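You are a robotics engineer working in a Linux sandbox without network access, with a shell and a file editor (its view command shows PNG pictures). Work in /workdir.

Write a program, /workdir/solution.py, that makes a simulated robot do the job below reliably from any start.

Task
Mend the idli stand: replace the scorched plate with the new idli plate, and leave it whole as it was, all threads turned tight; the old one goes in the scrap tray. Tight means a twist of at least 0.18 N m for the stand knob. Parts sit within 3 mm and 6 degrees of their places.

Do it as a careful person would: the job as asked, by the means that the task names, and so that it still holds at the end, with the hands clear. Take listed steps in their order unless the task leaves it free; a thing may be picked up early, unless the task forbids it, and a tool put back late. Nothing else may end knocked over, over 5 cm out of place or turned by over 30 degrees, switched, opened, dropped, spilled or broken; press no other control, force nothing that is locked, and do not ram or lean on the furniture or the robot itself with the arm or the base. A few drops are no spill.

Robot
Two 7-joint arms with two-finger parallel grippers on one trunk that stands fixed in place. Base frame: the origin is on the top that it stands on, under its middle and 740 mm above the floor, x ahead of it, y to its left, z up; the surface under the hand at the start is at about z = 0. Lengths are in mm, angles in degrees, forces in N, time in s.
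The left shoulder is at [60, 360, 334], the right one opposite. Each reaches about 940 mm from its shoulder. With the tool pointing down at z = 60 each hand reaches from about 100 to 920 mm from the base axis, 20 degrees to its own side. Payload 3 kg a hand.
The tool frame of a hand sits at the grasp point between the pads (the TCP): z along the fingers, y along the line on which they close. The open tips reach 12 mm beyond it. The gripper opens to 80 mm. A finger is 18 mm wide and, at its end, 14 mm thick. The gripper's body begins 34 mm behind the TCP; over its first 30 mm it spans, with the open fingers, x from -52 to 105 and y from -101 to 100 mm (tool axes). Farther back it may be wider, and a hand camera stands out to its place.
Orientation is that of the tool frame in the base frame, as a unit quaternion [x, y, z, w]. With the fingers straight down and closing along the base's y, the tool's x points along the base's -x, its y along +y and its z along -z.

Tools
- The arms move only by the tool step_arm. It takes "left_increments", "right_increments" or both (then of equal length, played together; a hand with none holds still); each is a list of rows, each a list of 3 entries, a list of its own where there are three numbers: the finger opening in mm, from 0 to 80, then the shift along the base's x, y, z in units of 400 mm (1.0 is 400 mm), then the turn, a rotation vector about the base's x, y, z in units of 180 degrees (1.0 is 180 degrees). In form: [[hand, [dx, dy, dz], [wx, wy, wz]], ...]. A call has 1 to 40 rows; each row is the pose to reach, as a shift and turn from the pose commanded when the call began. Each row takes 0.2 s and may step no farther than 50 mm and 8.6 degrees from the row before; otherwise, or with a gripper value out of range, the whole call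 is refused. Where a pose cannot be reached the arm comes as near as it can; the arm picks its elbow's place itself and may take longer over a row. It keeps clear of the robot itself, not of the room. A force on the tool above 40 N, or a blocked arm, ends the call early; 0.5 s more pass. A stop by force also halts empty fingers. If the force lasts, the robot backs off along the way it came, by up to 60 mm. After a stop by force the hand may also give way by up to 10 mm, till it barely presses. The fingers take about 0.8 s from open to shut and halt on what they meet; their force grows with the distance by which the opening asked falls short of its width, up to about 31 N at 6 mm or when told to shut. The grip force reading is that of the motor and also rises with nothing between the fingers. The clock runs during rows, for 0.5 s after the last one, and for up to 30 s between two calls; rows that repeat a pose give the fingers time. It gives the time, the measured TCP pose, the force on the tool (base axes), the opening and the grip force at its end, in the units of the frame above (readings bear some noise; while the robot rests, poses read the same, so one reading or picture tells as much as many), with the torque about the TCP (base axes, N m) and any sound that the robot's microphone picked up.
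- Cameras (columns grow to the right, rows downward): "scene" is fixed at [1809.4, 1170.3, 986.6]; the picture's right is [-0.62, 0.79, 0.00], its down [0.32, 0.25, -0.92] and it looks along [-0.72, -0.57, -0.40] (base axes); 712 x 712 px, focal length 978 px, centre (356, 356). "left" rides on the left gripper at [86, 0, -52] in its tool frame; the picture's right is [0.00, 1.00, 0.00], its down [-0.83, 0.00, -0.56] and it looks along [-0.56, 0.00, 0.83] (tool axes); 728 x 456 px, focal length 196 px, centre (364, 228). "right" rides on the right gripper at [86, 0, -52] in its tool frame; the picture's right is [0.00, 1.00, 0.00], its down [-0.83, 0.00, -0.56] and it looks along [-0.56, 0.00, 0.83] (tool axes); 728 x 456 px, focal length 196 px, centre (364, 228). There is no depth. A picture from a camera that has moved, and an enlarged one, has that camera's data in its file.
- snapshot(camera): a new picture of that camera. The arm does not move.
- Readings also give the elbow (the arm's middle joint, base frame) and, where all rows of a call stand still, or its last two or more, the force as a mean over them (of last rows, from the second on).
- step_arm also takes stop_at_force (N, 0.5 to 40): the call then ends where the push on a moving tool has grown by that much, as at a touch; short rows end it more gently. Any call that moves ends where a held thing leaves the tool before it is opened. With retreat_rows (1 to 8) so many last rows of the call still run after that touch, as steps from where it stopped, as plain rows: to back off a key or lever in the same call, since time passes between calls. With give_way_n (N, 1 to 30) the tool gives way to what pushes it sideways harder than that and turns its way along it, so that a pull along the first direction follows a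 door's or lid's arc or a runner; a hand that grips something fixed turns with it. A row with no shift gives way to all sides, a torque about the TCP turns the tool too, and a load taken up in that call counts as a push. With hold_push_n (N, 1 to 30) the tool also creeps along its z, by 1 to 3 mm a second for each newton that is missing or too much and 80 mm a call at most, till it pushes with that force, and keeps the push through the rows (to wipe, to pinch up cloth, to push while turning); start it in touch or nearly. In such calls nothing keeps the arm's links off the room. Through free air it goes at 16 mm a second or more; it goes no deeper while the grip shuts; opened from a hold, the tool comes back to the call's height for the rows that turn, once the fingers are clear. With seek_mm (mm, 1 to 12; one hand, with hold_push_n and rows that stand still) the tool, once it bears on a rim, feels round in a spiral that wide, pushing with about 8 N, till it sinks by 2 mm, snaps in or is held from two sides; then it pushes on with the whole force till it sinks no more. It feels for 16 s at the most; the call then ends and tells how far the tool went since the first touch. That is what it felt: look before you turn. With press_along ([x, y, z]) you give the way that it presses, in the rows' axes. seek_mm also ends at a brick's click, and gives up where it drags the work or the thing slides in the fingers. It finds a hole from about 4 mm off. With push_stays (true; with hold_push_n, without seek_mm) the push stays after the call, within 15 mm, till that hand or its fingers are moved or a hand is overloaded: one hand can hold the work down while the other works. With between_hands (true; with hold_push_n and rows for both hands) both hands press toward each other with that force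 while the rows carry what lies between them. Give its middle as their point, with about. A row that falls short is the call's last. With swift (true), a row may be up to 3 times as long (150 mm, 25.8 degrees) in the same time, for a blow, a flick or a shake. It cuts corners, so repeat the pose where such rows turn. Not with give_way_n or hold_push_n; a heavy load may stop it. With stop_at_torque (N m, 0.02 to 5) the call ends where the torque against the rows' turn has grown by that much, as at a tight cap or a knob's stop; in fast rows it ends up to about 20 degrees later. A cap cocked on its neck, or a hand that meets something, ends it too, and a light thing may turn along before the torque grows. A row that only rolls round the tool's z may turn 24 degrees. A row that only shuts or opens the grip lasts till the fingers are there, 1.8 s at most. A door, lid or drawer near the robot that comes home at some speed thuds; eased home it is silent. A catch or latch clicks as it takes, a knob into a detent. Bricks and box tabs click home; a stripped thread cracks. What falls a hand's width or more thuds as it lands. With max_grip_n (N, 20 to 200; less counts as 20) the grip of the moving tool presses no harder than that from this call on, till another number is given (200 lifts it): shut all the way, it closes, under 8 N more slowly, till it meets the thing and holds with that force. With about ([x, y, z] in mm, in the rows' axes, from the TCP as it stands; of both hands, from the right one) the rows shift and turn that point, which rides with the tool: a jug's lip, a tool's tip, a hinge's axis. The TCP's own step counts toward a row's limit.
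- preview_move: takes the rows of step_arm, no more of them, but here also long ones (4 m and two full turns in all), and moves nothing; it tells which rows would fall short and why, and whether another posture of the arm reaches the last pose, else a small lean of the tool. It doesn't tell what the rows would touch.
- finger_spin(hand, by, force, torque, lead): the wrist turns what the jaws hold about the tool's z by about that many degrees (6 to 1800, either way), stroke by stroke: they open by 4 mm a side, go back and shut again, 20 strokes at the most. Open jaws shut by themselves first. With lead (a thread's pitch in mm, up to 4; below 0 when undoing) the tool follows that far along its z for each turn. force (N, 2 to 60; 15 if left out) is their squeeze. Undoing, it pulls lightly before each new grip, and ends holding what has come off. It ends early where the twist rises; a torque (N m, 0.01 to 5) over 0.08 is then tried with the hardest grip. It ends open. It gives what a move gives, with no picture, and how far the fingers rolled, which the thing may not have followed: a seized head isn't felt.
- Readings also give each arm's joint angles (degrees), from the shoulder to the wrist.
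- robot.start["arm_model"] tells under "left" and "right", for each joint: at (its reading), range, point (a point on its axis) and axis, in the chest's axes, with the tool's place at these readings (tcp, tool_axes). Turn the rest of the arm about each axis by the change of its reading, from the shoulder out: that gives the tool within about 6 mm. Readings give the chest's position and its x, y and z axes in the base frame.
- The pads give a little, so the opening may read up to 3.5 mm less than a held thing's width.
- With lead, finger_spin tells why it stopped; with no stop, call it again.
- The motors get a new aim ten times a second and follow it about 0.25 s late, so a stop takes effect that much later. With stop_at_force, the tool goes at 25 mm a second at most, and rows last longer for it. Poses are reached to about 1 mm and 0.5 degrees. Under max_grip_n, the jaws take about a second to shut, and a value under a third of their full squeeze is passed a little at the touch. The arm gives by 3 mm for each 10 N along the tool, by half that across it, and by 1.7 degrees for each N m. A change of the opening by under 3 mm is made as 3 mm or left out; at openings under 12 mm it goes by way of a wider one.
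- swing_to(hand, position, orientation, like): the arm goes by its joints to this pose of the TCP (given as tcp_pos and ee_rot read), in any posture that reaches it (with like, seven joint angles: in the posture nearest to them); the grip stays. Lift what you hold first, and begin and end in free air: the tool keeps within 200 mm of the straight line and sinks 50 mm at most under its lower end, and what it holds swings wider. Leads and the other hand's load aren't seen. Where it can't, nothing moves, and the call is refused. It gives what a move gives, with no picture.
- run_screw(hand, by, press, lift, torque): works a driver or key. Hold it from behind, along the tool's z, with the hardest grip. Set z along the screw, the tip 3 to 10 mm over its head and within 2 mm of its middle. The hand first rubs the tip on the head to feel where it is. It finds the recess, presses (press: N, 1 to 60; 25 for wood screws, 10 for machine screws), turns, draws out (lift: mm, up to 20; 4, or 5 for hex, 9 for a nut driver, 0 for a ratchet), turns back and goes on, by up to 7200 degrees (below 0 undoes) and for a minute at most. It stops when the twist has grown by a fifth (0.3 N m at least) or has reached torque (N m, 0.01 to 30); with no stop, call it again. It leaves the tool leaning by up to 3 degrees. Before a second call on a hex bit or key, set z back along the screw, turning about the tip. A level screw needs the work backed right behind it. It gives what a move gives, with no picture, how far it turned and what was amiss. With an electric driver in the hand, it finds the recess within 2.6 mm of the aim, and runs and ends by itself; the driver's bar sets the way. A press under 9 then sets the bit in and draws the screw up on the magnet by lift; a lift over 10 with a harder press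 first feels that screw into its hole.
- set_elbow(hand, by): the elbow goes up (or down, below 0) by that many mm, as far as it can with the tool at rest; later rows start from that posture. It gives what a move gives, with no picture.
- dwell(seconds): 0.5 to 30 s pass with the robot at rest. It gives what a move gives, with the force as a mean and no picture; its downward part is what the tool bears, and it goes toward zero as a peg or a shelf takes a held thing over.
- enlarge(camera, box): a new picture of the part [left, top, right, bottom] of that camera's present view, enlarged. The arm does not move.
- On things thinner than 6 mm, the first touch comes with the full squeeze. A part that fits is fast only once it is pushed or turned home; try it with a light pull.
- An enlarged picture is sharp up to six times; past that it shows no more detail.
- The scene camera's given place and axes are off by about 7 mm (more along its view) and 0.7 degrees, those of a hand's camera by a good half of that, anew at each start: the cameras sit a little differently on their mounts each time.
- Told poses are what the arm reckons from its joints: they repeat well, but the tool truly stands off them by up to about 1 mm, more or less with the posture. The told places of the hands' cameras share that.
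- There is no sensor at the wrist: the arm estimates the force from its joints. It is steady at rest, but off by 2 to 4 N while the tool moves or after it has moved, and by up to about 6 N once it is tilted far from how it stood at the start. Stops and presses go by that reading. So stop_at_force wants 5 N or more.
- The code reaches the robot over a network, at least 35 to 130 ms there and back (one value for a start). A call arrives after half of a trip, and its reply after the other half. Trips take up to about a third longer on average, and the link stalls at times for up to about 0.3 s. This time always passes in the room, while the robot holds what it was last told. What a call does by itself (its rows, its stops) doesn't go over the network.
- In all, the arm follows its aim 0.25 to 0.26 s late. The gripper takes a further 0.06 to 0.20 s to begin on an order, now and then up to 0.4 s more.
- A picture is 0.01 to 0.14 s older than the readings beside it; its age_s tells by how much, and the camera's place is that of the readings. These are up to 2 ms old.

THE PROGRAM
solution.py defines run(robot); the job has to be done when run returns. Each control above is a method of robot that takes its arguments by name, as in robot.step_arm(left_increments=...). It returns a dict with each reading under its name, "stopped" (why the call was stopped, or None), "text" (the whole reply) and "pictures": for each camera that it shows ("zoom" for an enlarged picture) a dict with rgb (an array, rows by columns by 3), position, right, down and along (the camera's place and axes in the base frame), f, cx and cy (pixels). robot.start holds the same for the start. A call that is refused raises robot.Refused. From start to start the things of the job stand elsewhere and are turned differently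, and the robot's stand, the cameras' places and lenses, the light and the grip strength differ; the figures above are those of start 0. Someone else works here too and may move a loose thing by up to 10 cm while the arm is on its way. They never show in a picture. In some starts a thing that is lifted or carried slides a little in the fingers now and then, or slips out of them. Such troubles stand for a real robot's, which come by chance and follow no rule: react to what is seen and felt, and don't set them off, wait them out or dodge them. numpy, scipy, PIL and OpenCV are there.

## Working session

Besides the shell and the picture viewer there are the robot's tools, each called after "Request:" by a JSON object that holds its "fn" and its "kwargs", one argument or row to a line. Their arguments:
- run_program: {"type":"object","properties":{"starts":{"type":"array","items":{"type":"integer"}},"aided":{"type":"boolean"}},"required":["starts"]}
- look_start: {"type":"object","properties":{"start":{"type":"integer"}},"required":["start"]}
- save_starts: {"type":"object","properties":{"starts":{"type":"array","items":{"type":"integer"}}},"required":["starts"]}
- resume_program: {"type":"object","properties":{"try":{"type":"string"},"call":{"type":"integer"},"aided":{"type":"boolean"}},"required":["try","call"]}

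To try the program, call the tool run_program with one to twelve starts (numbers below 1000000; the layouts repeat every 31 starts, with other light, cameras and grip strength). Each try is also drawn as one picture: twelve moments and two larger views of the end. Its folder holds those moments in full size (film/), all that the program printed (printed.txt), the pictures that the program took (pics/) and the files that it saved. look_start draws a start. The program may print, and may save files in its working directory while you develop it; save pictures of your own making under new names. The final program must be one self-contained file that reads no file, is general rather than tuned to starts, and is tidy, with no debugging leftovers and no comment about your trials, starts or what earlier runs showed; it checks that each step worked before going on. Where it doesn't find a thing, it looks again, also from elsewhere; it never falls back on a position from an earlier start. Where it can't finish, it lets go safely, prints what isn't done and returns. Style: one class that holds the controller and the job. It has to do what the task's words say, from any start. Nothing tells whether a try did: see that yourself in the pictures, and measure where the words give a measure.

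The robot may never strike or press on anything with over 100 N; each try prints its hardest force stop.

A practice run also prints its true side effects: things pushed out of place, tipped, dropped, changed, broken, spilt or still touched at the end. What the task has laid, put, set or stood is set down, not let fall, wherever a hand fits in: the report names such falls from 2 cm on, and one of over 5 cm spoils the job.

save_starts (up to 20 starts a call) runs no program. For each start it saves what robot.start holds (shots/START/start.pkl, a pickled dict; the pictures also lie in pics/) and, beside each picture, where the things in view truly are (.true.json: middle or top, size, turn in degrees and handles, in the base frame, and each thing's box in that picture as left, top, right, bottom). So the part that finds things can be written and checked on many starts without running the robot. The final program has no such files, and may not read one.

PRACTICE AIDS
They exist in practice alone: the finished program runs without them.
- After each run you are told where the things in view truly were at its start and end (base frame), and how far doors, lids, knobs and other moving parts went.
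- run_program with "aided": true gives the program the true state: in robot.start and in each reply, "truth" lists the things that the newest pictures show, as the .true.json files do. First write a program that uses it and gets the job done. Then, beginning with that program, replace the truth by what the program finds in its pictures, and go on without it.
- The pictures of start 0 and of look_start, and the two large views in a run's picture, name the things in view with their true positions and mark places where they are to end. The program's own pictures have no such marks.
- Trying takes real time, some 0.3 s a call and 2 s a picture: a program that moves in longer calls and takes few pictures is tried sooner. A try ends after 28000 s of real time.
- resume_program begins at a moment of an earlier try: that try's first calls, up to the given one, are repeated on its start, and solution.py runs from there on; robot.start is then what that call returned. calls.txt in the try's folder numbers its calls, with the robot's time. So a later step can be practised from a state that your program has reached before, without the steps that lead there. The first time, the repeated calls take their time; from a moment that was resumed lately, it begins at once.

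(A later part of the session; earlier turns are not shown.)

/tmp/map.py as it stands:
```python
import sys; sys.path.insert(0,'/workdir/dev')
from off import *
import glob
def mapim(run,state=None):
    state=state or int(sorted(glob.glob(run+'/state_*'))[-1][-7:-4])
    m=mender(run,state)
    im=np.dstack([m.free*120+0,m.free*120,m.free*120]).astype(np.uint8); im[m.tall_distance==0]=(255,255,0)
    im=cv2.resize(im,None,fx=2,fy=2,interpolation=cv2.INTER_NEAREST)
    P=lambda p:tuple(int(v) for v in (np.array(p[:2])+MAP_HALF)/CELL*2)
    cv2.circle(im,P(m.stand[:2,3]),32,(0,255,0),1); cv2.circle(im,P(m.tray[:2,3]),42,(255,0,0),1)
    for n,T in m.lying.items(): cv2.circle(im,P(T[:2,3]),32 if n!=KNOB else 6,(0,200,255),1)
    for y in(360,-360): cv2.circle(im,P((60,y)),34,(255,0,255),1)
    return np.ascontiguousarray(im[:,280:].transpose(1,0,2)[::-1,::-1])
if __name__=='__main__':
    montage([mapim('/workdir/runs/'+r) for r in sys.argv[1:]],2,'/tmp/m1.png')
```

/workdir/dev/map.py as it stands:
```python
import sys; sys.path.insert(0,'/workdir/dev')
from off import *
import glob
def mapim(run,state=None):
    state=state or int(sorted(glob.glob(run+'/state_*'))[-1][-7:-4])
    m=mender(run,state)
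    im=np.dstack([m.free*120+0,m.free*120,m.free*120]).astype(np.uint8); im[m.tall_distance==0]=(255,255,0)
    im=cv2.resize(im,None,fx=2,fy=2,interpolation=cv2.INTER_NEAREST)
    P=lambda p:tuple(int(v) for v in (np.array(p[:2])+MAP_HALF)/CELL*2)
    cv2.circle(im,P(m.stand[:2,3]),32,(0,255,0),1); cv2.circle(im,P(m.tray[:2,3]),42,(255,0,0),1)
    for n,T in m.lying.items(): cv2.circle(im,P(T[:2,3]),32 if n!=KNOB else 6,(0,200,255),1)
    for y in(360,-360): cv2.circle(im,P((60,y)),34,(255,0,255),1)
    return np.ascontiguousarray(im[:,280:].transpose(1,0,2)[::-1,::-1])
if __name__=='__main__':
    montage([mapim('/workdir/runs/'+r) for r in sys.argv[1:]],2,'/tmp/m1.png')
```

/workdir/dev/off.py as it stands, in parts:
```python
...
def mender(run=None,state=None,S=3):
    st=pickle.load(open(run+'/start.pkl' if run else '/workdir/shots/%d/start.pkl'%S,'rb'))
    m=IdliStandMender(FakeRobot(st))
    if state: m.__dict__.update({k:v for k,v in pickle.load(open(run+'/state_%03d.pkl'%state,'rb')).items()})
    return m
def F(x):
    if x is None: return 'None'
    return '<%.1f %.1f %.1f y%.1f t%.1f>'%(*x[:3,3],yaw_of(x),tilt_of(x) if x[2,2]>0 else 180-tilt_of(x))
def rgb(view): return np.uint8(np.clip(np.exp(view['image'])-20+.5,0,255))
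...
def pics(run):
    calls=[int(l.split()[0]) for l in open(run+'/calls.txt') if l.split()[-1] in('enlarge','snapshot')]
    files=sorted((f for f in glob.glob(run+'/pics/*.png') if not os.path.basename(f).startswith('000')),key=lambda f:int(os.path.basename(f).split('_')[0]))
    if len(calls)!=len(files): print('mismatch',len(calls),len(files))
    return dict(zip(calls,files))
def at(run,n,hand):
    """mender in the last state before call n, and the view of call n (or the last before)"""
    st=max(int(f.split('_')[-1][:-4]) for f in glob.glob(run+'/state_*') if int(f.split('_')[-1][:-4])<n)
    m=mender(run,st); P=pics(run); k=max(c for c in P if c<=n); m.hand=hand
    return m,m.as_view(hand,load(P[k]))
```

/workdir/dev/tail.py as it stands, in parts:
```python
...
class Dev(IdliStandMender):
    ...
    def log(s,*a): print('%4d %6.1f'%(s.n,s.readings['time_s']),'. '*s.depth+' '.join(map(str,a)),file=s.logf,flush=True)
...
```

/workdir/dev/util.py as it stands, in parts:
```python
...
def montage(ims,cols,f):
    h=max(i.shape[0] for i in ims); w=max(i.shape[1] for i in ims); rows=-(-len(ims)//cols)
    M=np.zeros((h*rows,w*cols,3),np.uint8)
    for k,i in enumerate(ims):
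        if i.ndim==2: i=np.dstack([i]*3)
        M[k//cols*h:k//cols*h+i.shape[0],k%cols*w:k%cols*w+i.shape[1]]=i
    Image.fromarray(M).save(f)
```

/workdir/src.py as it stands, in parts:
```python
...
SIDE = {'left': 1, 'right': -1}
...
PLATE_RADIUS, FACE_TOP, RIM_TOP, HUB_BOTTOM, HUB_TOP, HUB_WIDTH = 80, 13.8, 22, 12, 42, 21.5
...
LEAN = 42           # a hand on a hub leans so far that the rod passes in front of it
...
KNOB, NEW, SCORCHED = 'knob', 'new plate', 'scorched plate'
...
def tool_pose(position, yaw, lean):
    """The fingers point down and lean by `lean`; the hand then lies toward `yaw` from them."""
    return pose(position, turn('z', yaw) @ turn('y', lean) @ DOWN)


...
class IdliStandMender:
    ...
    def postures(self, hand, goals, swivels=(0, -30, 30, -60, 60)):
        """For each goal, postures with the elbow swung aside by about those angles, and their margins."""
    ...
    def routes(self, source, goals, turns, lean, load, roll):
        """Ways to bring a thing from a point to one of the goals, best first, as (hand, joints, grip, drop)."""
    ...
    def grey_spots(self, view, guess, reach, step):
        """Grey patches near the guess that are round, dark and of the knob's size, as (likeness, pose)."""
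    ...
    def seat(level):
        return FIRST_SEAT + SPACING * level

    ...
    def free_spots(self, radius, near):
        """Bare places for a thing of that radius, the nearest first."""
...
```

Request:
{"fn": "run_program", "kwargs": {
  "starts": [1,2,4,6,7,15,17,18,19,26,28,30],
  "aided": true
}}

```text
start 1: the program ran to its end; ended at 1050 s after 741 calls; force stops 0; side effects: none; picture: runs/024_start1/film.png
truly, at the start (base frame, mm): idli stand foot middle [258.0, 187.0, 82.0], turned -145.0 degrees; idli plate middle [358.0, 203.0, 21.0], turned -153.0 degrees; idli plate middle [259.0, 187.0, 69.0], turned -75.0 degrees; idli plate middle [259.0, 187.0, 99.0], turned -134.0 degrees; idli plate middle [259.0, 187.0, 129.0], turned -73.0 degrees; stand knob middle [258.0, 187.0, 163.0], turned -125.0 degrees; scorched plate middle [258.0, 187.0, 39.0], turned -127.0 degrees; scrap top [237.0, -123.0, 4.0], turned -54.0 degrees; idli stand leaflet middle [651.0, 0.0, 133.0], turned -99.0 degrees
truly, at the end (base frame, mm): idli stand foot middle [263.0, 191.0, 82.0], turned -137.0 degrees; idli plate middle [262.0, 191.0, 39.0], turned -127.0 degrees; idli plate middle [262.0, 190.0, 69.0], turned -67.0 degrees; idli plate middle [262.0, 190.0, 99.0], turned -127.0 degrees; idli plate middle [262.0, 190.0, 129.0], turned -67.0 degrees; stand knob middle [263.0, 191.0, 163.0], turned -61.0 degrees; scorched plate middle [237.0, -125.0, 25.0], turned -122.0 degrees; scrap top [237.0, -123.0, 4.0], turned -54.0 degrees
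restack: the fingers missed the plate 4
restack: the plate 4 has been moved
Done: the stand is mended, its knob tightened with about 0.37 N m.

start 2: the program ran to its end; ended at 954 s after 698 calls; force stops 0; side effects: none; picture: runs/024_start2/film.png
truly, at the start (base frame, mm): idli stand foot middle [322.0, -223.0, 82.0], turned 70.0 degrees; idli plate middle [260.0, -318.0, 24.0], turned 115.0 degrees; idli plate middle [321.0, -223.0, 69.0], turned 130.0 degrees; idli plate middle [322.0, -223.0, 99.0], turned 70.0 degrees; idli plate middle [322.0, -222.0, 129.0], turned 130.0 degrees; stand knob middle [322.0, -223.0, 163.0], turned 70.0 degrees; scorched plate middle [321.0, -223.0, 39.0], turned 69.0 degrees; scrap top [188.0, 70.0, 4.0], turned 88.0 degrees
truly, at the end (base frame, mm): idli stand foot middle [320.0, -228.0, 82.0], turned 49.0 degrees; idli plate middle [320.0, -227.0, 39.0], turned 42.0 degrees; idli plate middle [320.0, -227.0, 69.0], turned 102.0 degrees; idli plate middle [320.0, -227.0, 99.0], turned 42.0 degrees; idli plate middle [320.0, -227.0, 129.0], turned 102.0 degrees; stand knob middle [320.0, -228.0, 163.0], turned 107.0 degrees; scorched plate middle [188.0, 72.0, 25.0], turned 74.0 degrees; scrap top [188.0, 70.0, 4.0], turned 88.0 degrees
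Done: the stand is mended, its knob tightened with about 0.34 N m.

start 4: the program ran to its end; ended at 285 s after 314 calls; force stops 0; side effects: none; picture: runs/024_start4/film.png
truly, at the start (base frame, mm): idli plate middle [252.0, -2.0, 21.0], turned -107.0 degrees; idli plate middle [132.0, -186.0, 69.0], turned -36.0 degrees; idli plate middle [132.0, -185.0, 99.0], turned -95.0 degrees; idli plate middle [133.0, -186.0, 129.0], turned -35.0 degrees; stand knob middle [132.0, -186.0, 163.0], turned -95.0 degrees; scorched plate middle [132.0, -186.0, 39.0], turned -95.0 degrees; scrap top [311.0, -436.0, 4.0], turned -119.0 degrees; idli stand leaflet middle [648.0, -247.0, 133.0], turned -83.0 degrees; scrap tray middle [311.0, -436.0, 14.0], turned -119.0 degrees
truly, at the end (base frame, mm): idli stand foot middle [132.0, -188.0, 82.0], turned -91.0 degrees; idli plate middle [252.0, -2.0, 21.0], turned -107.0 degrees; idli plate middle [132.0, -187.0, 69.0], turned -31.0 degrees; idli plate middle [133.0, -187.0, 99.0], turned -91.0 degrees; idli plate middle [133.0, -187.0, 129.0], turned -31.0 degrees; stand knob middle [133.0, -187.0, 169.0], turned -7.0 degrees; scorched plate middle [132.0, -187.0, 39.0], turned -91.0 degrees; scrap top [311.0, -436.0, 4.0], turned -119.0 degrees; scrap tray middle [311.0, -436.0, 14.0], turned -119.0 degrees
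take knob off: the left hand fell short of its goal
recover: the left hand fell short of its goal
recover: the left hand fell short of its goal
recover: the left hand fell short of its goal
recover: the left hand fell short of its goal
recover: the left hand fell short of its goal
recover: the left hand fell short of its goal
recover: the left hand fell short of its goal
recover: the left hand fell short of its goal
recover: the left hand fell short of its goal
recover: the left hand fell short of its goal
park: the left hand fell short of its goal
Not done: the scorched plate is not in the scrap tray; the new plate is not on the stand; the knob has not been screwed on tight; the work has not been looked over.

start 6: the program ran to its end; ended at 1078 s after 772 calls; force stops 0; side effects: none; picture: runs/024_start6/film.png
truly, at the start (base frame, mm): idli stand foot middle [157.0, 178.0, 82.0], turned -132.0 degrees; idli plate middle [265.0, 414.0, 21.0], turned -88.0 degrees; idli plate middle [157.0, 178.0, 69.0], turned -72.0 degrees; idli plate middle [157.0, 178.0, 99.0], turned -131.0 degrees; idli plate middle [157.0, 178.0, 129.0], turned -71.0 degrees; stand knob middle [157.0, 178.0, 163.0], turned -132.0 degrees; scorched plate middle [157.0, 178.0, 39.0], turned -132.0 degrees; scrap top [288.0, -79.0, 4.0], turned -101.0 degrees; idli stand leaflet middle [605.0, 23.0, 133.0], turned -80.0 degrees
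truly, at the end (base frame, mm): idli stand foot middle [159.0, 182.0, 82.0], turned -129.0 degrees; idli plate middle [158.0, 182.0, 39.0], turned -130.0 degrees; idli plate middle [158.0, 182.0, 69.0], turned -70.0 degrees; idli plate middle [158.0, 181.0, 99.0], turned -130.0 degrees; idli plate middle [158.0, 181.0, 129.0], turned -70.0 degrees; scorched plate middle [290.0, -79.0, 25.0], turned -127.0 degrees; scrap top [288.0, -79.0, 4.0], turned -101.0 degrees
put knob on: the fingers missed the knob
put knob on: the knob has been moved
Done: the stand is mended, its knob tightened with about 0.37 N m.

start 7: the program ran to its end; ended at 957 s after 717 calls; force stops 0; side effects: none; picture: runs/024_start7/film.png
truly, at the start (base frame, mm): idli stand foot middle [214.0, 120.0, 82.0], turned -112.0 degrees; idli plate middle [257.0, 241.0, 23.0], turned -68.0 degrees; idli plate middle [215.0, 120.0, 69.0], turned -52.0 degrees; idli plate middle [215.0, 120.0, 99.0], turned -112.0 degrees; idli plate middle [215.0, 120.0, 129.0], turned -52.0 degrees; stand knob middle [214.0, 120.0, 163.0], turned -112.0 degrees; scorched plate middle [215.0, 120.0, 39.0], turned -113.0 degrees; scrap top [242.0, -149.0, 4.0], turned -100.0 degrees; idli stand leaflet middle [619.0, -65.0, 133.0], turned -85.0 degrees
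truly, at the end (base frame, mm): idli stand foot middle [221.0, 121.0, 82.0], turned -122.0 degrees; idli plate middle [221.0, 120.0, 39.0], turned -130.0 degrees; idli plate middle [221.0, 120.0, 69.0], turned -71.0 degrees; idli plate middle [221.0, 120.0, 99.0], turned 109.0 degrees; idli plate middle [221.0, 120.0, 129.0], turned -71.0 degrees; stand knob middle [221.0, 121.0, 163.0], turned -64.0 degrees; scorched plate middle [242.0, -149.0, 25.0], turned -107.0 degrees; scrap top [241.0, -149.0, 4.0], turned -100.0 degrees
Done: the stand is mended, its knob tightened with about 0.33 N m.

start 15: the program ran to its end; ended at 1145 s after 814 calls; force stops 0; side effects: none; picture: runs/024_start15/film.png
truly, at the start (base frame, mm): idli stand foot middle [333.0, 160.0, 82.0], turned -129.0 degrees; idli plate middle [412.0, 223.0, 27.0], turned -88.0 degrees; idli plate middle [333.0, 159.0, 69.0], turned -69.0 degrees; idli plate middle [333.0, 159.0, 99.0], turned -129.0 degrees; idli plate middle [333.0, 160.0, 129.0], turned -69.0 degrees; stand knob middle [333.0, 160.0, 163.0], turned -129.0 degrees; scorched plate middle [333.0, 161.0, 39.0], turned -133.0 degrees; scrap top [186.0, -125.0, 4.0], turned 85.0 degrees; idli stand leaflet middle [628.0, -108.0, 133.0], turned -106.0 degrees
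truly, at the end (base frame, mm): idli stand foot middle [337.0, 163.0, 82.0], turned -149.0 degrees; idli plate middle [337.0, 164.0, 39.0], turned -147.0 degrees; idli plate middle [336.0, 164.0, 69.0], turned -87.0 degrees; idli plate middle [337.0, 164.0, 99.0], turned -147.0 degrees; idli plate middle [336.0, 164.0, 129.0], turned -87.0 degrees; stand knob middle [337.0, 163.0, 163.0], turned -83.0 degrees; scorched plate middle [187.0, -125.0, 25.0], turned -135.0 degrees; scrap top [186.0, -125.0, 4.0], turned 85.0 degrees
put knob on: the fingers missed the knob
put knob on: the knob has been moved
Done: the stand is mended, its knob tightened with about 0.36 N m.

start 17: the program ran to its end; ended at 1065 s after 806 calls; force stops 0; side effects: none; picture: runs/024_start17/film.png
truly, at the start (base frame, mm): idli stand foot middle [387.0, 274.0, 84.0], turned -87.0 degrees; idli plate middle [382.0, 403.0, 24.0], turned -110.0 degrees; idli plate middle [387.0, 275.0, 70.0], turned -48.0 degrees; idli plate middle [387.0, 274.0, 100.0], turned -93.0 degrees; idli plate middle [387.0, 273.0, 130.0], turned -33.0 degrees; stand knob middle [386.0, 272.0, 164.0], turned -84.0 degrees; scorched plate middle [387.0, 275.0, 40.0], turned -87.0 degrees; scrap top [319.0, -102.0, 4.0], turned -67.0 degrees; idli stand leaflet middle [641.0, 249.0, 133.0], turned -91.0 degrees; scrap tray middle [319.0, -102.0, 14.0], turned -67.0 degrees
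truly, at the end (base frame, mm): idli stand foot middle [401.0, 289.0, 82.0], turned -120.0 degrees; idli plate middle [401.0, 290.0, 39.0], turned -132.0 degrees; idli plate middle [400.0, 289.0, 69.0], turned -71.0 degrees; idli plate middle [400.0, 290.0, 99.0], turned -131.0 degrees; idli plate middle [400.0, 290.0, 129.0], turned -71.0 degrees; stand knob middle [401.0, 289.0, 163.0], turned -85.0 degrees; scorched plate middle [319.0, -102.0, 25.0], turned -79.0 degrees; scrap top [319.0, -102.0, 4.0], turned -67.0 degrees
restack: the plate 3 is not where it was
Done: the stand is mended, its knob tightened with about 0.40 N m.

start 18: the program ran to its end; ended at 996 s after 746 calls; force stops 0; side effects: none; picture: runs/024_start18/film.png
truly, at the start (base frame, mm): idli stand foot middle [226.0, -209.0, 82.0], turned 76.0 degrees; idli plate middle [272.0, -361.0, 21.0], turned 71.0 degrees; idli plate middle [226.0, -209.0, 69.0], turned 136.0 degrees; idli plate middle [226.0, -209.0, 99.0], turned 76.0 degrees; idli plate middle [225.0, -209.0, 129.0], turned 136.0 degrees; stand knob middle [226.0, -209.0, 163.0], turned 76.0 degrees; scorched plate middle [226.0, -209.0, 39.0], turned 76.0 degrees; scrap top [299.0, 118.0, 4.0], turned 71.0 degrees; scrap tray middle [299.0, 118.0, 14.0], turned 71.0 degrees
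truly, at the end (base frame, mm): idli stand foot middle [224.0, -223.0, 82.0], turned 55.0 degrees; idli plate middle [224.0, -223.0, 39.0], turned 54.0 degrees; idli plate middle [224.0, -223.0, 69.0], turned 113.0 degrees; idli plate middle [224.0, -223.0, 99.0], turned 53.0 degrees; idli plate middle [223.0, -223.0, 129.0], turned 113.0 degrees; stand knob middle [224.0, -223.0, 163.0], turned 102.0 degrees; scorched plate middle [298.0, 118.0, 25.0], turned 79.0 degrees; scrap top [299.0, 118.0, 4.0], turned 71.0 degrees
Done: the stand is mended, its knob tightened with about 0.52 N m.

start 19: the program ran to its end; ended at 1279 s after 854 calls; force stops 0; side effects: none; picture: runs/024_start19/film.png
truly, at the start (base frame, mm): idli stand foot middle [177.0, 146.0, 82.0], turned -82.0 degrees; idli plate middle [256.0, 401.0, 21.0], turned -107.0 degrees; idli plate middle [177.0, 146.0, 69.0], turned -22.0 degrees; idli plate middle [178.0, 146.0, 99.0], turned -82.0 degrees; idli plate middle [178.0, 146.0, 129.0], turned -22.0 degrees; stand knob middle [177.0, 146.0, 163.0], turned -82.0 degrees; scorched plate middle [177.0, 146.0, 39.0], turned -82.0 degrees; scrap top [217.0, -109.0, 4.0], turned -59.0 degrees; idli stand leaflet middle [593.0, 264.0, 133.0], turned -94.0 degrees
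truly, at the end (base frame, mm): idli stand foot middle [180.0, 147.0, 82.0], turned -81.0 degrees; idli plate middle [179.0, 147.0, 39.0], turned 159.0 degrees; idli plate middle [180.0, 147.0, 69.0], turned -21.0 degrees; idli plate middle [180.0, 147.0, 99.0], turned -81.0 degrees; idli plate middle [180.0, 147.0, 129.0], turned -21.0 degrees; stand knob middle [361.0, 80.0, 13.0], turned 9.0 degrees; scorched plate middle [218.0, -110.0, 25.0], turned -81.0 degrees; scrap top [217.0, -110.0, 4.0], turned -59.0 degrees
put knob on: the knob is not where it was
put knob on: the knob is not where it was
put knob on: the knob is not where it was
put knob on: the knob is not where it was
put knob on: the knob is not where it was
put knob on: the knob is not where it was
put knob on: the knob is not where it was
put knob on: the knob is not where it was
put knob on: the knob is not where it was
put knob on: the knob is not where it was
put knob on: the knob is not where it was
Not done: the knob has not been screwed on tight; the work has not been looked over.

start 26: the program ran to its end; ended at 967 s after 706 calls; force stops 0; side effects: none; picture: runs/024_start26/film.png
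truly, at the start (base frame, mm): idli stand foot middle [158.0, 164.0, 82.0], turned -143.0 degrees; idli plate middle [337.0, 288.0, 21.0], turned -107.0 degrees; idli plate middle [158.0, 164.0, 69.0], turned -83.0 degrees; idli plate middle [158.0, 164.0, 99.0], turned -143.0 degrees; idli plate middle [158.0, 163.0, 129.0], turned -83.0 degrees; stand knob middle [158.0, 164.0, 163.0], turned -143.0 degrees; scorched plate middle [158.0, 164.0, 39.0], turned -143.0 degrees; scrap top [295.0, -114.0, 4.0], turned -75.0 degrees; idli stand leaflet middle [591.0, 86.0, 133.0], turned -99.0 degrees
truly, at the end (base frame, mm): idli stand foot middle [163.0, 167.0, 82.0], turned -142.0 degrees; idli plate middle [162.0, 167.0, 39.0], turned -143.0 degrees; idli plate middle [163.0, 167.0, 69.0], turned -83.0 degrees; idli plate middle [163.0, 167.0, 99.0], turned -143.0 degrees; idli plate middle [163.0, 167.0, 129.0], turned -83.0 degrees; stand knob middle [163.0, 167.0, 163.0], turned -7.0 degrees; scorched plate middle [295.0, -114.0, 25.0], turned -136.0 degrees; scrap top [295.0, -114.0, 4.0], turned -75.0 degrees
Done: the stand is mended, its knob tightened with about 0.35 N m.

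start 28: the program ran to its end; ended at 464 s after 337 calls; force stops 0; side effects: none; picture: runs/024_start28/film.png
truly, at the start (base frame, mm): idli stand foot middle [312.0, 192.0, 82.0], turned -65.0 degrees; idli plate middle [268.0, 308.0, 28.0], turned -106.0 degrees; idli plate middle [311.0, 192.0, 69.0], turned -5.0 degrees; idli plate middle [311.0, 192.0, 99.0], turned -65.0 degrees; idli plate middle [311.0, 192.0, 129.0], turned -5.0 degrees; stand knob middle [312.0, 192.0, 163.0], turned -65.0 degrees; scorched plate middle [311.0, 192.0, 39.0], turned -65.0 degrees; scrap top [311.0, -195.0, 4.0], turned -79.0 degrees; idli stand leaflet middle [540.0, 167.0, 133.0], turned -94.0 degrees
truly, at the end (base frame, mm): idli stand foot middle [311.0, 193.0, 82.0], turned -62.0 degrees; idli plate middle [264.0, 309.0, 22.0], turned -106.0 degrees; idli plate middle [311.0, 194.0, 70.0], turned -5.0 degrees; idli plate middle [311.0, 194.0, 100.0], turned -66.0 degrees; idli plate middle [150.0, 535.0, 21.0], turned -6.0 degrees; stand knob middle [220.0, 45.0, 13.0], turned -4.0 degrees; scorched plate middle [311.0, 194.0, 40.0], turned -65.0 degrees; scrap top [311.0, -195.0, 4.0], turned -79.0 degrees
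unstack: no arm has a clear way to a bare spot
unstack: no arm has a clear way to a bare spot
unstack: no arm has a clear way to a bare spot
unstack: no arm has a clear way to a bare spot
unstack: no arm has a clear way to a bare spot
unstack: no arm has a clear way to a bare spot
unstack: no arm has a clear way to a bare spot
unstack: no arm has a clear way to a bare spot
unstack: no arm has a clear way to a bare spot
unstack: no arm has a clear way to a bare spot
unstack: no arm has a clear way to a bare spot
Not done: the scorched plate is not in the scrap tray; the new plate is not on the stand; the stand lacks plates; the knob has not been screwed on tight; the work has not been looked over.

start 30: the program ran to its end; ended at 1336 s after 941 calls; force stops 0; side effects: none; picture: runs/024_start30/film.png
truly, at the start (base frame, mm): idli stand foot middle [64.0, 171.0, 82.0], turned -139.0 degrees; idli plate middle [220.0, 276.0, 21.0], turned -87.0 degrees; idli plate middle [64.0, 170.0, 69.0], turned -79.0 degrees; idli plate middle [64.0, 170.0, 99.0], turned -139.0 degrees; idli plate middle [64.0, 170.0, 129.0], turned -79.0 degrees; stand knob middle [64.0, 171.0, 163.0], turned -139.0 degrees; scorched plate middle [64.0, 171.0, 39.0], turned -139.0 degrees; scrap top [259.0, -240.0, 4.0], turned -80.0 degrees; idli stand leaflet middle [599.0, 10.0, 133.0], turned -96.0 degrees
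truly, at the end (base frame, mm): idli stand foot middle [71.0, 174.0, 82.0], turned -131.0 degrees; idli plate middle [72.0, 174.0, 39.0], turned -131.0 degrees; idli plate middle [71.0, 174.0, 69.0], turned -71.0 degrees; idli plate middle [72.0, 173.0, 99.0], turned -131.0 degrees; idli plate middle [71.0, 174.0, 129.0], turned -72.0 degrees; stand knob middle [139.0, 46.0, 14.0], turned -105.0 degrees; scorched plate middle [261.0, -241.0, 25.0], turned -70.0 degrees; scrap top [259.0, -240.0, 4.0], turned -80.0 degrees
put knob on: the right hand stopped in row 9 (right hand): the held thing left the tool; the commanded pose is now the measured one
put knob on: the fingers missed the knob
put knob on: the fingers missed the knob
put knob on: the fingers missed the knob
put knob on: the bore does not find the rod
put knob on: no arm has a clear way for the knob
put knob on: no arm has a clear way for the knob
put knob on: no arm has a clear way for the knob
put knob on: no arm has a clear way for the knob
put knob on: no arm has a clear way for the knob
put knob on: no arm has a clear way for the knob
Not done: the knob has not been screwed on tight; the work has not been looked over.
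```

```bash
cd /workdir; cat > dev/lg.sh <<'E'
#!/bin/bash
# lg.sh run pattern before after
grep -v -E ' twist ' runs/$1/log.txt | sed -e 's/stopped in row/row/; s/the force on the tool changed by as much as was asked.*/touch/; s/out of reach, approached as far as the arm can/OOR/; s/RuntimeError//; s/idli plate/p/g; s/stand //g' | cut -c1-${5:-230} | grep -m1 -B${3:-8} -A${4:-3} -E "$2"
E
chmod +x dev/lg.sh; dev/lg.sh 024_start4 '! take' 10 4; echo; dev/lg.sh 024_start19 '! put' 5 12; echo; dev/lg.sh 024_start28 '! unstack' 14 1
```

```text
 174  240.6 TRUTH foot [132, -188, 82] y-91 t0 | p [252, -2, 21] y-107 t0 | p [132, -187, 69] y-31 t0 | p [133, -187, 99] y-91 t0 | p [133, -187, 129] y-31 t0 | knob [133, -187, 169] y-7 t0 | ched plate [132, -187, 39] y-91 t0
 174  240.6 > take_knob_off
 175  240.6 . PREVIEW left hand would fall short: row 2 (row 2: the arm would meet the other arm; short by 132.0 mm and 0.0 degrees; another posture of the arm reaches the last pose)
 176  240.6 . PREVIEW left hand would fall short: row 2 (row 2: the arm would meet the other arm; short by 130.0 mm and 0.0 degrees; another posture of the arm reaches the last pose)
 177  240.6 . PREVIEW left hand would fall short: row 1, 2 (row 1: the arm would meet the other arm; short by 0.0 mm and 17.0 degrees; another posture of the arm reaches the last pose)
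 178  240.6 . PREVIEW left hand would fall short: row 1, 2 (row 1: the arm would meet the robot's body; short by 0.0 mm and 19.0 degrees; another posture of the arm reaches the last pose)
 179  240.6 . PREVIEW left hand would fall short: row 1, 2 (row 1: the arm would meet the other arm; short by 0.0 mm and 42.0 degrees; another posture of the arm reaches the last pose)
 180  240.6 . PREVIEW left hand would fall short: row 1, 2 (row 1: the arm would meet the robot's body; short by 0.0 mm and 44.0 degrees; another posture of the arm reaches the last pose)
 181  240.6 . PREVIEW left hand would fall short: row 1, 2 (row 1: the arm would meet the other arm; short by 0.0 mm and 67.0 degrees; another posture of the arm reaches the last pose)
 182  240.6 . EXTRA {'left hand OOR': 'row 3 (row 3: the arm would meet the other arm; short by 16.0 mm and 0.0 degrees)'}
 182  243.7 . ! take_knob_off ('the left hand fell short of its goal') at ['take_knob_off', 'set_out', 'swing', 'rise', 'lift', 'move'] <132.7 -185.8 248.7 y30.3 t0.5> 79.6
 182  243.7 > recover
 187  246.3 . PREVIEW left hand would fall short: row 2 (row 2: the arm would meet the other arm; short by 131.0 mm and 0.0 degrees; another posture of the arm reaches the last pose)
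 188  246.3 . PREVIEW left hand would fall short: row 2 (row 2: the arm would meet the other arm; short by 130.0 mm and 0.0 degrees; another posture of the arm reaches the last pose)
 189  246.3 . PREVIEW left hand would fall short: row 1, 2 (row 1: the arm would meet the other arm; short by 0.0 mm and 25.0 degrees; another posture of the arm reaches the last pose)

 499  719.3 TRUTH foot [180, 147, 82] y-81 t0 | p [179, 147, 39] y159 t0 | p [180, 147, 69] y-21 t0 | p [180, 147, 99] y-81 t0 | p [180, 147, 129] y-21 t0 | knob [361, 80, 13] y9 t0 | ched plate [218, -110, 25] y-81 t0
 499  719.3 > put_knob_on
 508  741.0 . set_out r -> (<360.9 80.3 17.0 y135.0 t0.0>,<181.4 146.8 167.0 y135.0 t0.0>) [ 62   4  14 131  -2  45 -57]
 509  741.0 . see_r -> 4 <180.1 147.3 108.0 y9.5 t0.1> False q0.89
 513  744.9 . see_lying r knob 110 -> <360.7 80.3 0.0 y-0.0 t0.0> q0.89
 516  747.4 . ! put_knob_on ('the knob is not where it was') at ['put_knob_on', 'see_lying'] <360.1 80.0 110.4 y135.1 t0.1> 80.0
 516  747.4 > recover
 525  756.8 . see_r -> 4 <180.1 147.6 108.3 y9.4 t0.2> False q0.88
 525  756.8 . > search_knob
 534  774.5 TRUTH foot [180, 147, 82] y-81 t0 | p [179, 147, 39] y159 t0 | p [180, 147, 69] y-21 t0 | p [180, 147, 99] y-81 t0 | p [180, 147, 129] y-21 t0 | knob [361, 80, 13] y9 t0 | ched plate [218, -110, 25] y-81 t0
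 534  774.5 > put_knob_on
 541  792.4 . set_out r -> (<362.4 80.0 17.0 y135.0 t0.0>,<180.1 147.7 167.0 y135.0 t0.0>) [ 60   4  17 131  -2  45 -57]
 542  792.4 . see_r -> 4 <179.9 147.2 108.1 y9.5 t0.1> False q0.88
 546  796.3 . see_lying r knob 110 -> <361.0 80.2 0.0 y-0.0 t0.0> q0.88
 549  798.9 . ! put_knob_on ('the knob is not where it was') at ['put_knob_on', 'see_lying'] <360.8 79.8 109.9 y135.0 t0.0> 80.0
 549  798.9 > recover
 558  808.2 . see_r -> 4 <180.3 147.7 108.4 y9.4 t0.2> False q0.91
 558  808.2 . > search_knob

 211  314.8 . see_lying r knob 25 -> <219.6 44.1 0.0 y-0.0 t0.0> q0.64
 212  314.8 TRUTH foot [311, 193, 82] y-62 t0 | p [264, 309, 22] y-106 t2 | p [311, 194, 70] y-5 t3 | p [311, 194, 100] y-66 t2 | p [311, 193, 130] y-6 t2 | knob [220, 45, 13] y-4 t0 | ched plate [311, 194, 40] y-65 t3
 212  314.8 > unstack
 221  334.7 . set_out l -> (<311.1 193.3 150.0 y75.0 t42.0>,<150.0 535.0 38.2 y75.0 t42.0>) [-47 -26 -21 161  -2  85  13]
 225  340.5 . see_l -> 4 <311.3 194.1 108.9 y24.1 t2.3> False q0.82
 235  352.4 . grip_top l -> None <312.3 195.1 146.5 y75.0 t40.3> 21.0 43.6
 238  357.7 . see_held l -> <-23.8 -0.4 29.2 y42.2 t42.2> q0.64 <312.5 194.3 182.7 y24.2 t2.3>
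 241  365.4 . see_held l -> <-23.8 -0.3 29.1 y42.4 t42.2> q0.67 <149.6 535.2 182.5 y24.3 t0.1>
 243  368.0 . STOP step_arm left [150.0, 537.0, 37.5] F [0.7, 1.1, 1.7] M [0.19, 0.24, -0.04] w 21.0 row 9 (left hand): touch
 248  375.4 . see_lying l plate 4 25 -> <150.3 534.8 0.3 y23.9 t0.2> q0.80
 249  375.4 TRUTH foot [311, 193, 82] y-62 t0 | p [264, 309, 22] y-106 t2 | p [311, 194, 70] y-5 t3 | p [311, 194, 100] y-66 t2 | p [150, 535, 21] y-6 t0 | knob [220, 45, 13] y-4 t0 | ched plate [311, 194, 40] y-65 t3
 249  375.4 > unstack
 249  375.4 . set_out l -> None [-46 -26 -23 161  -2  85  13]
 249  375.4 . set_out l -> None [-46 -26 -23 161  -2  85  13]
 249  375.4 . ! unstack ('no arm has a clear way to a bare spot') at ['unstack', 'choose_place'] <149.6 536.2 220.4 y75.2 t42.1> 80.1
 249  375.4 > recover
```

```bash
cd /workdir; dev/lg.sh 024_start30 '! put' 8 60 200 | grep -v PREVIEW | head -70;  cat > /tmp/k.py <<'E'
import sys; sys.path.insert(0,'/workdir/dev')
from off import *
ims=[]
for run,ns,h in (('024_start19',(513,516),'right'),):
    for n in ns:
        m,v=at('/workdir/runs/'+run,n,h); ims.append(rgb(v)); print(m.grey_spots(v,m.lying[KNOB],20,.5))
montage(ims,2,'/tmp/m1.png')
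E
python /tmp/k.py;  python dev/map.py 024_start28 024_start30; cp /tmp/m1.png /tmp/m2.png; python /tmp/k.py >/dev/null
```

```text
 519  760.2 TRUTH foot [64, 171, 82] y-131 t0 | p [64, 171, 39] y-131 t0 | p [64, 171, 69] y-71 t0 | p [64, 170, 99] y-131 t0 | p [64, 170, 129] y-71 t0 | knob [289, 81, 13] y-48 t0 | ched plate [261,
 519  760.2 > put_knob_on
 528  782.2 . set_out r -> (<289.2 80.0 17.0 y75.0 t0.0>,<64.2 170.5 167.0 y75.0 t0.0>) [ 69   6  21 129  -3  45  17]
 529  782.2 . see_r -> 4 <65.0 170.0 108.2 y79.2 t0.1> False q0.89
 533  786.8 . see_lying r knob 110 -> <289.3 79.8 0.0 y-0.0 t0.0> q0.89
 536  789.4 . see_lying r knob 20 -> <289.0 79.7 0.0 y-0.0 t0.0> q0.89
 545  800.0 . close_on r knob 28.60 -> None <289.1 79.7 17.1 y75.0 t0.3> 30.0 42.2
 546  800.0 . STOP step_arm right [289.3, 79.6, 115.7] F [-0.6, -0.7, 0.2] M [0.18, -0.08, -0.13] w 0.0 row 9 (right hand): the held thing left the tool; the commanded pose is now the measured one {}
 546  802.2 . ! put_knob_on ('the right hand row 9 (right hand): the held thing left the tool; the commanded pose is now the measured one') at ['put_knob_on', 'lift', 'move'] <289.3 79.6 115.7 y75.0 t
 546  802.2 > recover
 558  826.2 . see_l -> 4 <64.5 170.5 108.0 y79.3 t0.3> False q0.71
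 558  826.2 . > search_knob
 572  851.6 TRUTH foot [64, 171, 82] y-131 t0 | p [64, 171, 39] y-131 t0 | p [64, 171, 69] y-71 t0 | p [64, 170, 99] y-131 t0 | p [64, 170, 129] y-71 t0 | knob [142, 43, 14] y-124 t90 | ched plate [26
 572  851.6 > put_knob_on
 576  857.4 . set_out r -> (<141.6 42.8 17.0 y165.0 t0.0>,<64.4 170.5 167.0 y165.0 t0.0>) [ 82   6   7 130  -1  45 -75]
 577  857.4 . see_r -> 4 <65.1 170.3 107.9 y79.2 t0.1> False q0.88
 581  861.2 . see_lying r knob 110 -> <142.7 43.5 0.0 y-0.0 t0.0> q0.88
 584  864.0 . see_lying r knob 20 -> <143.5 43.9 0.0 y-0.0 t0.0> q0.88
 590  872.3 . ! put_knob_on ('the fingers missed the knob') at ['put_knob_on', 'close_on'] <143.8 44.1 16.9 y165.1 t0.3> 32.4
 590  872.3 > recover
 602  897.7 . see_l -> 4 <64.3 170.9 107.7 y79.3 t0.3> False q0.71
 603  897.7 TRUTH foot [64, 171, 82] y-131 t0 | p [64, 171, 39] y-131 t0 | p [64, 171, 69] y-71 t0 | p [64, 170, 99] y-131 t0 | p [64, 170, 129] y-71 t0 | knob [142, 43, 14] y-124 t90 | ched plate [26
 603  897.7 > put_knob_on
 610  917.9 . set_out r -> (<143.5 43.9 17.0 y165.0 t0.0>,<64.2 170.9 167.0 y135.0 t0.0>) [ 76   6  13 129  -2  45 -44]
 611  917.9 . see_r -> 4 <65.3 170.2 108.0 y79.2 t0.1> False q0.86
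 615  921.8 . see_lying r knob 110 -> <143.2 43.7 0.0 y-0.0 t0.0> q0.86
 618  924.5 . see_lying r knob 20 -> <143.5 44.2 0.0 y-0.0 t0.0> q0.86
 626  934.6 . ! put_knob_on ('the fingers missed the knob') at ['put_knob_on', 'close_on'] <142.9 44.5 16.9 y164.8 t0.2> 32.4
 626  934.6 > recover
 638  959.8 . see_l -> 4 <64.2 170.7 108.0 y79.4 t0.3> False q0.77
 639  959.8 TRUTH foot [64, 171, 82] y-131 t0 | p [64, 171, 39] y-131 t0 | p [64, 171, 69] y-71 t0 | p [64, 170, 99] y-131 t0 | p [64, 170, 129] y-71 t0 | knob [142, 43, 14] y-124 t90 | ched plate [26
 639  959.8 > put_knob_on
 646  980.3 . set_out r -> (<143.5 44.2 17.0 y165.0 t0.0>,<64.2 170.7 167.0 y165.0 t0.0>) [ 73   6  17 130  -2  45 -74]
 647  980.3 . see_r -> 4 <65.3 170.4 108.0 y79.2 t0.1> False q0.88
 651  984.2 . see_lying r knob 110 -> <143.1 44.0 0.0 y-0.0 t0.0> q0.88
 654  986.9 . see_lying r knob 20 -> <144.3 44.4 0.0 y-0.0 t0.0> q0.88
 662  996.9 . ! put_knob_on ('the fingers missed the knob') at ['put_knob_on', 'close_on'] <143.3 44.4 17.6 y165.1 t0.3> 32.4
 662  996.9 > recover
 674 1022.1 . see_l -> 4 <64.7 170.5 107.7 y79.3 t0.3> False q0.74
 675 1022.1 TRUTH foot [64, 171, 82] y-131 t0 | p [64, 171, 39] y-131 t0 | p [64, 171, 69] y-71 t0 | p [64, 170, 99] y-131 t0 | p [64, 170, 129] y-71 t0 | knob [142, 43, 14] y-124 t90 | ched plate [26
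 675 1022.1 > put_knob_on
 682 1042.4 . set_out r -> (<144.3 44.4 17.0 y165.0 t0.0>,<64.7 170.5 167.0 y165.0 t0.0>) [ 76   6  14 130  -2  45 -74]
 683 1042.4 . see_r -> 4 <65.1 170.2 107.9 y79.2 t0.1> False q0.89
 687 1046.3 . see_lying r knob 110 -> <143.0 43.6 0.0 y-0.0 t0.0> q0.89
 690 1049.0 . see_lying r knob 20 -> <144.2 44.3 0.0 y-0.0 t0.0> q0.89
 699 1059.8 . close_on r knob 28.60 -> None <144.6 44.2 17.6 y165.1 t0.0> 30.0 42.0
 704 1068.2 . see_r -> 4 <65.2 170.3 107.8 y79.2 t0.1> False q0.87
 705 1068.2 . see_knob_height r -> 184.00
 713 1075.5 . STOP step_arm right [64.8, 170.0, 180.9] F [0.6, -0.9, 1.2] M [0.05, 0.1, -0.03] w 28.8 row 3 (right hand): touch
 724 1087.3 . STOP step_arm right [66.9, 170.6, 180.5] F [-0.4, -1.3, 1.4] M [-0.14, -0.09, -0.33] w 28.8 row 4 (right hand): touch
 735 1099.4 . STOP step_arm right [66.1, 169.9, 180.3] F [-0.6, -1.1, 0.9] M [0.02, 0.04, -0.04] w 28.8 row 3 (right hand): touch
 743 1108.5 . STOP step_arm right [64.1, 171.7, 179.7] F [-1.1, -0.9, 2.1] M [0.2, -0.14, -0.11] w 28.8 row 4 (right hand): touch
 754 1120.2 . STOP step_arm right [64.6, 169.7, 179.8] F [-2.4, -1.4, 2.1] M [0.06, -0.01, -0.05] w 28.8 row 3 (right hand): touch
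 762 1129.3 . STOP step_arm right [64.5, 168.0, 179.6] F [-0.4, -1.0, 2.4] M [-0.04, -0.03, -0.01] w 28.8 row 4 (right hand): touch
 773 1141.2 . STOP step_arm right [66.6, 168.7, 179.9] F [-0.8, -1.6, 2.2] M [0.09, -0.04, -0.07] w 28.8 row 3 (right hand): touch
 784 1153.0 . STOP step_arm right [69.5, 169.9, 180.4] F [-1.3, -2.4, 1.4] M [0.29, -0.07, -0.19] w 28.8 row 3 (right hand): touch
 795 1164.7 . STOP step_arm right [66.7, 171.5, 179.9] F [-0.8, -2.2, 1.3] M [0.02, -0.07, -0.13] w 28.8 row 4 (right hand): touch
 801 1172.0 . STOP step_arm right [65.8, 172.7, 179.8] F [-0.2, -1.5, 0.8] M [0.13, 0.15, -0.16] w 28.8 row 4 (right hand): touch
 812 1183.7 . STOP step_arm right [64.3, 172.1, 179.3] F [-1.4, -0.3, 2.3] M [-0.05, 0.0, -0.1] w 28.8 row 4 (right hand): touch
 823 1195.6 . STOP step_arm right [62.8, 172.3, 174.3] F [0.0, -1.0, 1.2] M [0.05, -0.1, -0.13] w 28.8 row 5 (right hand): touch
 834 1208.1 . STOP step_arm right [61.9, 169.8, 173.1] F [-0.5, -0.5, -0.1] M [0.07, -0.09, 0.14] w 28.8 row 6 (right hand): touch
 845 1220.7 . STOP step_arm right [61.9, 168.2, 172.8] F [-0.4, -0.9, 1.0] M [-0.03, -0.1, -0.11] w 28.8 row 6 (right hand): touch
 853 1230.8 . STOP step_arm right [64.2, 167.7, 179.1] F [-1.9, -0.5, 1.3] M [-0.07, -0.1, -0.16] w 28.8 row 4 (right hand): touch
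 864 1242.9 . STOP step_arm right [65.4, 167.6, 172.9] F [-1.4, -0.7, 1.4] M [-0.15, 0.05, -0.21] w 28.8 row 6 (right hand): touch
 870 1251.0 . STOP step_arm right [68.0, 168.9, 179.0] F [-1.1, -1.3, 2.4] M [-0.07, 0.03, -0.18] w 28.8 row 4 (right hand): touch
 873 1256.7 . ! put_knob_on ('the bore does not find the rod') at ['put_knob_on', 'thread'] <66.8 168.5 174.5 y164.8 t0.2> 28.8
 873 1256.7 > recover
 877 1263.3 . STOP step_arm right [144.9, 44.0, 17.9] F [1.9, -1.9, 1.5] M [0.11, 0.09, -0.36] w 28.8 row 10 (right hand): touch
 889 1290.6 . see_l -> 4 <70.5 174.5 108.0 y78.5 t0.3> False q0.73
[(np.float64(0.9652823999891349), array([[  1.        ,   0.        ,   0.        , 360.74449056],
       [  0.        ,   1.        ,   0.        ,  80.31048615],
       [  0.        ,   0.        ,   1.        ,   0.        ],
       [  0.        ,   0.        ,   0.        ,   1.        ]]))]
[(np.float64(0.7714209238948431), array([[  1.        ,   0.        ,   0.        , 362.20835885],
       [  0.        ,   1.        ,   0.        ,  79.21392698],
       [  0.        ,   0.        ,   1.        ,   0.        ],
       [  0.        ,   0.        ,   0.        ,   1.        ]]))]
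```

View /tmp/m1.png

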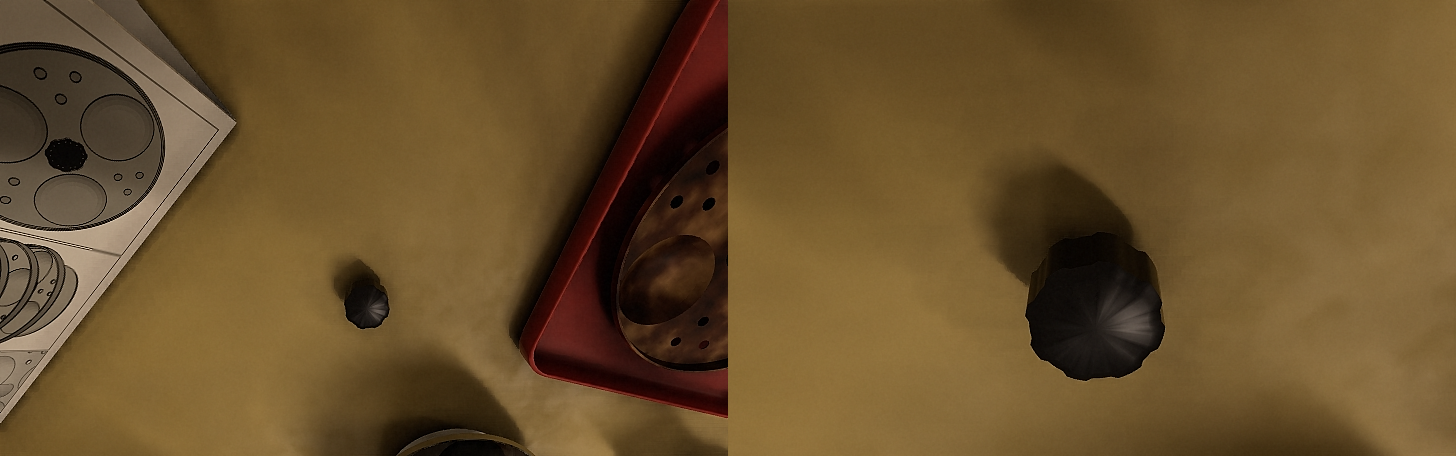

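View /tmp/m2.png

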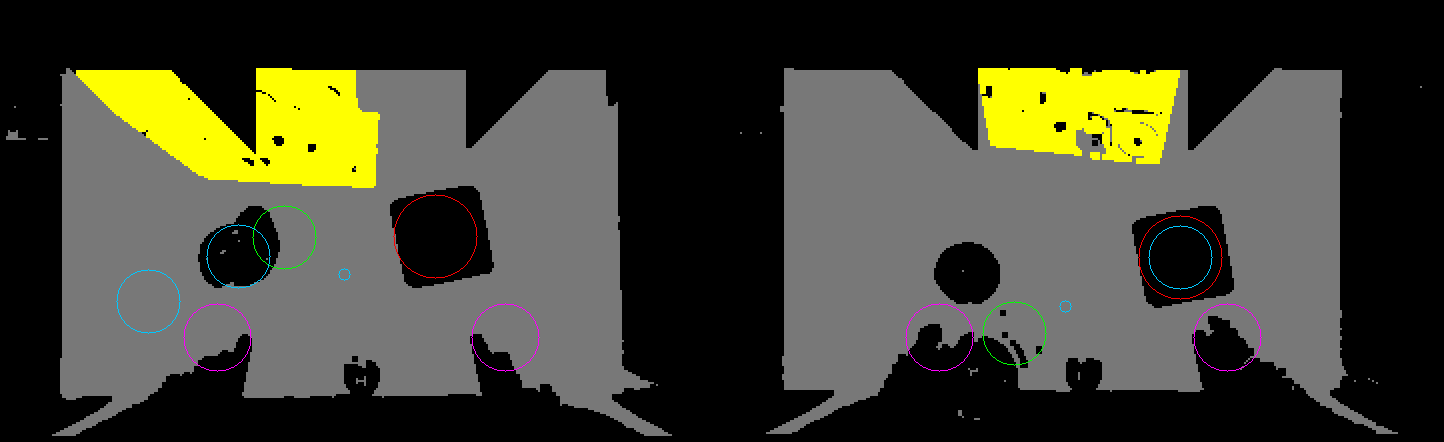

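```bash
cd /workdir; cat > /tmp/k.py <<'E'
import sys; sys.path.insert(0,'/workdir/dev')
from off import *
ims=[]
P=pics('/workdir/runs/024_start30'); print([c for c in P if 558<c<590])
for run,ns,h in (('024_start30',(571,581,584,705),'right'),('024_start19',(533,),'right'),('024_start28',(6,),'left')):
    for n in ns:
        m,v=at('/workdir/runs/'+run,n,h); ims.append(np.uint8(np.clip((rgb(v)/255.)**.6*255,0,255))); print(v['camera'][:3,3].round(),v['f'])
montage(ims,2,'/tmp/m1.png')
E
python /tmp/k.py; cat > /tmp/r.py <<'E'
import sys; sys.path.insert(0,'/workdir/dev')
from off import *
m=mender('/workdir/runs/024_start28',249)
src=(*m.stand[:2,3],m.seat(2)+HUB_TOP)
for h in SIDE:
    j,g=m.postures(h,tool_pose(src,np.arange(-180,180,15),LEAN)); print(h,g.max(1).round())
sp=m.free_spots(80,m.stand); print(len(sp),sp[:12].tolist(),sp[12:140:6].tolist())
r=m.routes(src,np.array([(*s,38) for s in sp[::3]]),np.arange(-120,121,30),LEAN,80,0); print(len(r),[(a[0],F(a[2]),F(a[3])) for a in r[:5]])
E
python /tmp/r.py
```

```text
[560, 563, 568, 571, 572, 577, 581, 584]
[145.  39. 472.] 1174.2
[225.  19. 273.] 383.0
[226.  18. 164.] 762.8
[149. 146. 249.] 1159.0
[363.  78. 474.] 1174.2
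left [   2.    2.   10.   22.   36.   38.   29.   23.   10.  -20.  -45.  -50.
  -50.  -50.  -35.  -10.   22.   17.    6.    1.    4. -100. -100.    1.]
right [ 44.  45.  44.  44.  17.  19.  -4.  22.  10. -21. -46. -51. -51. -50.
 -35. -12.  20.  23.  30.  12.  13.   4.   5.  25.]
90 [[395, 500], [360, 535], [395, 535], [430, 535], [360, 570], [395, 570], [430, 570], [325, 605], [360, 605], [395, 605], [430, 605], [465, 605]] [[570, -165], [465, 640], [500, -410], [220, -445], [325, -480], [220, -480], [325, -515], [220, -515], [500, -515], [570, -515], [535, -130], [185, -410], [395, -550]]
0 []Traceback (most recent call last):
  File "/tmp/k.py", line 7, in <module>
    m,v=at('/workdir/runs/'+run,n,h); ims.append(np.uint8(np.clip((rgb(v)/255.)**.6*255,0,255))); print(v['camera'][:3,3].round(),v['f'])
        ~~^^^^^^^^^^^^^^^^^^^^^^^^^^
  File "/workdir/dev/off.py", line 30, in at
    m=mender(run,st); P=pics(run); k=max(c for c in P if c<=n); m.hand=hand
                                     ~~~^^^^^^^^^^^^^^^^^^^^^^
ValueError: max() iterable argument is empty
```

View /tmp/m1.png

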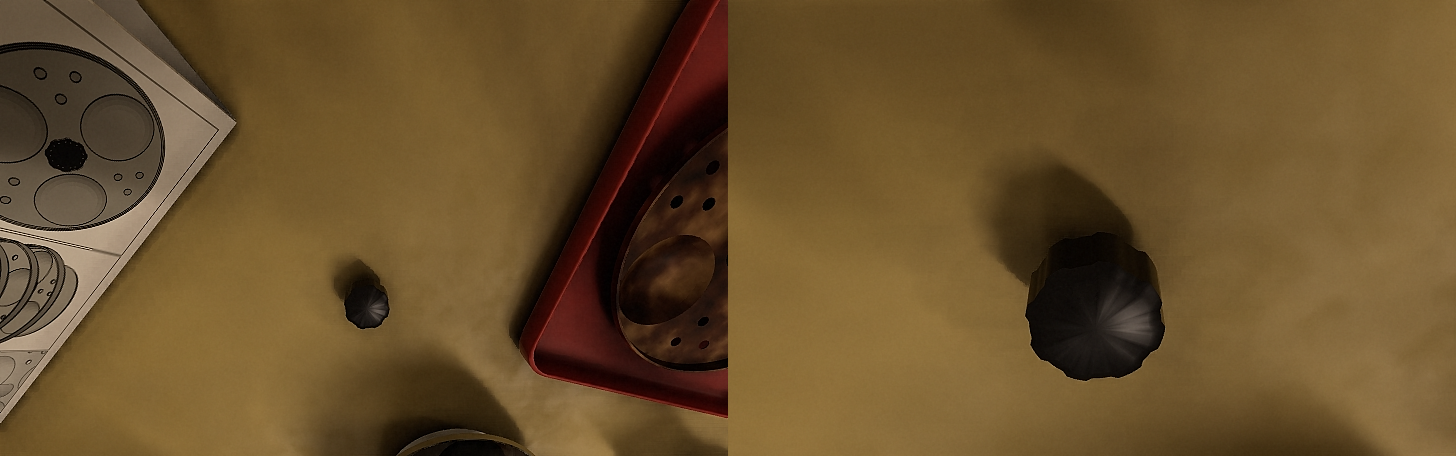

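```bash
cd /workdir; sed -i "s/,('024_start28',(6,),'left')//; s/(533,)/(533,546)/" /tmp/k.py; python /tmp/k.py
```

```text
[560, 563, 568, 571, 572, 577, 581, 584]
[145.  39. 472.] 1174.2
[225.  19. 273.] 383.0
[226.  18. 164.] 762.8
[149. 146. 249.] 1159.0
[363.  78. 474.] 1174.2
[424.  20. 275.] 389.7
```

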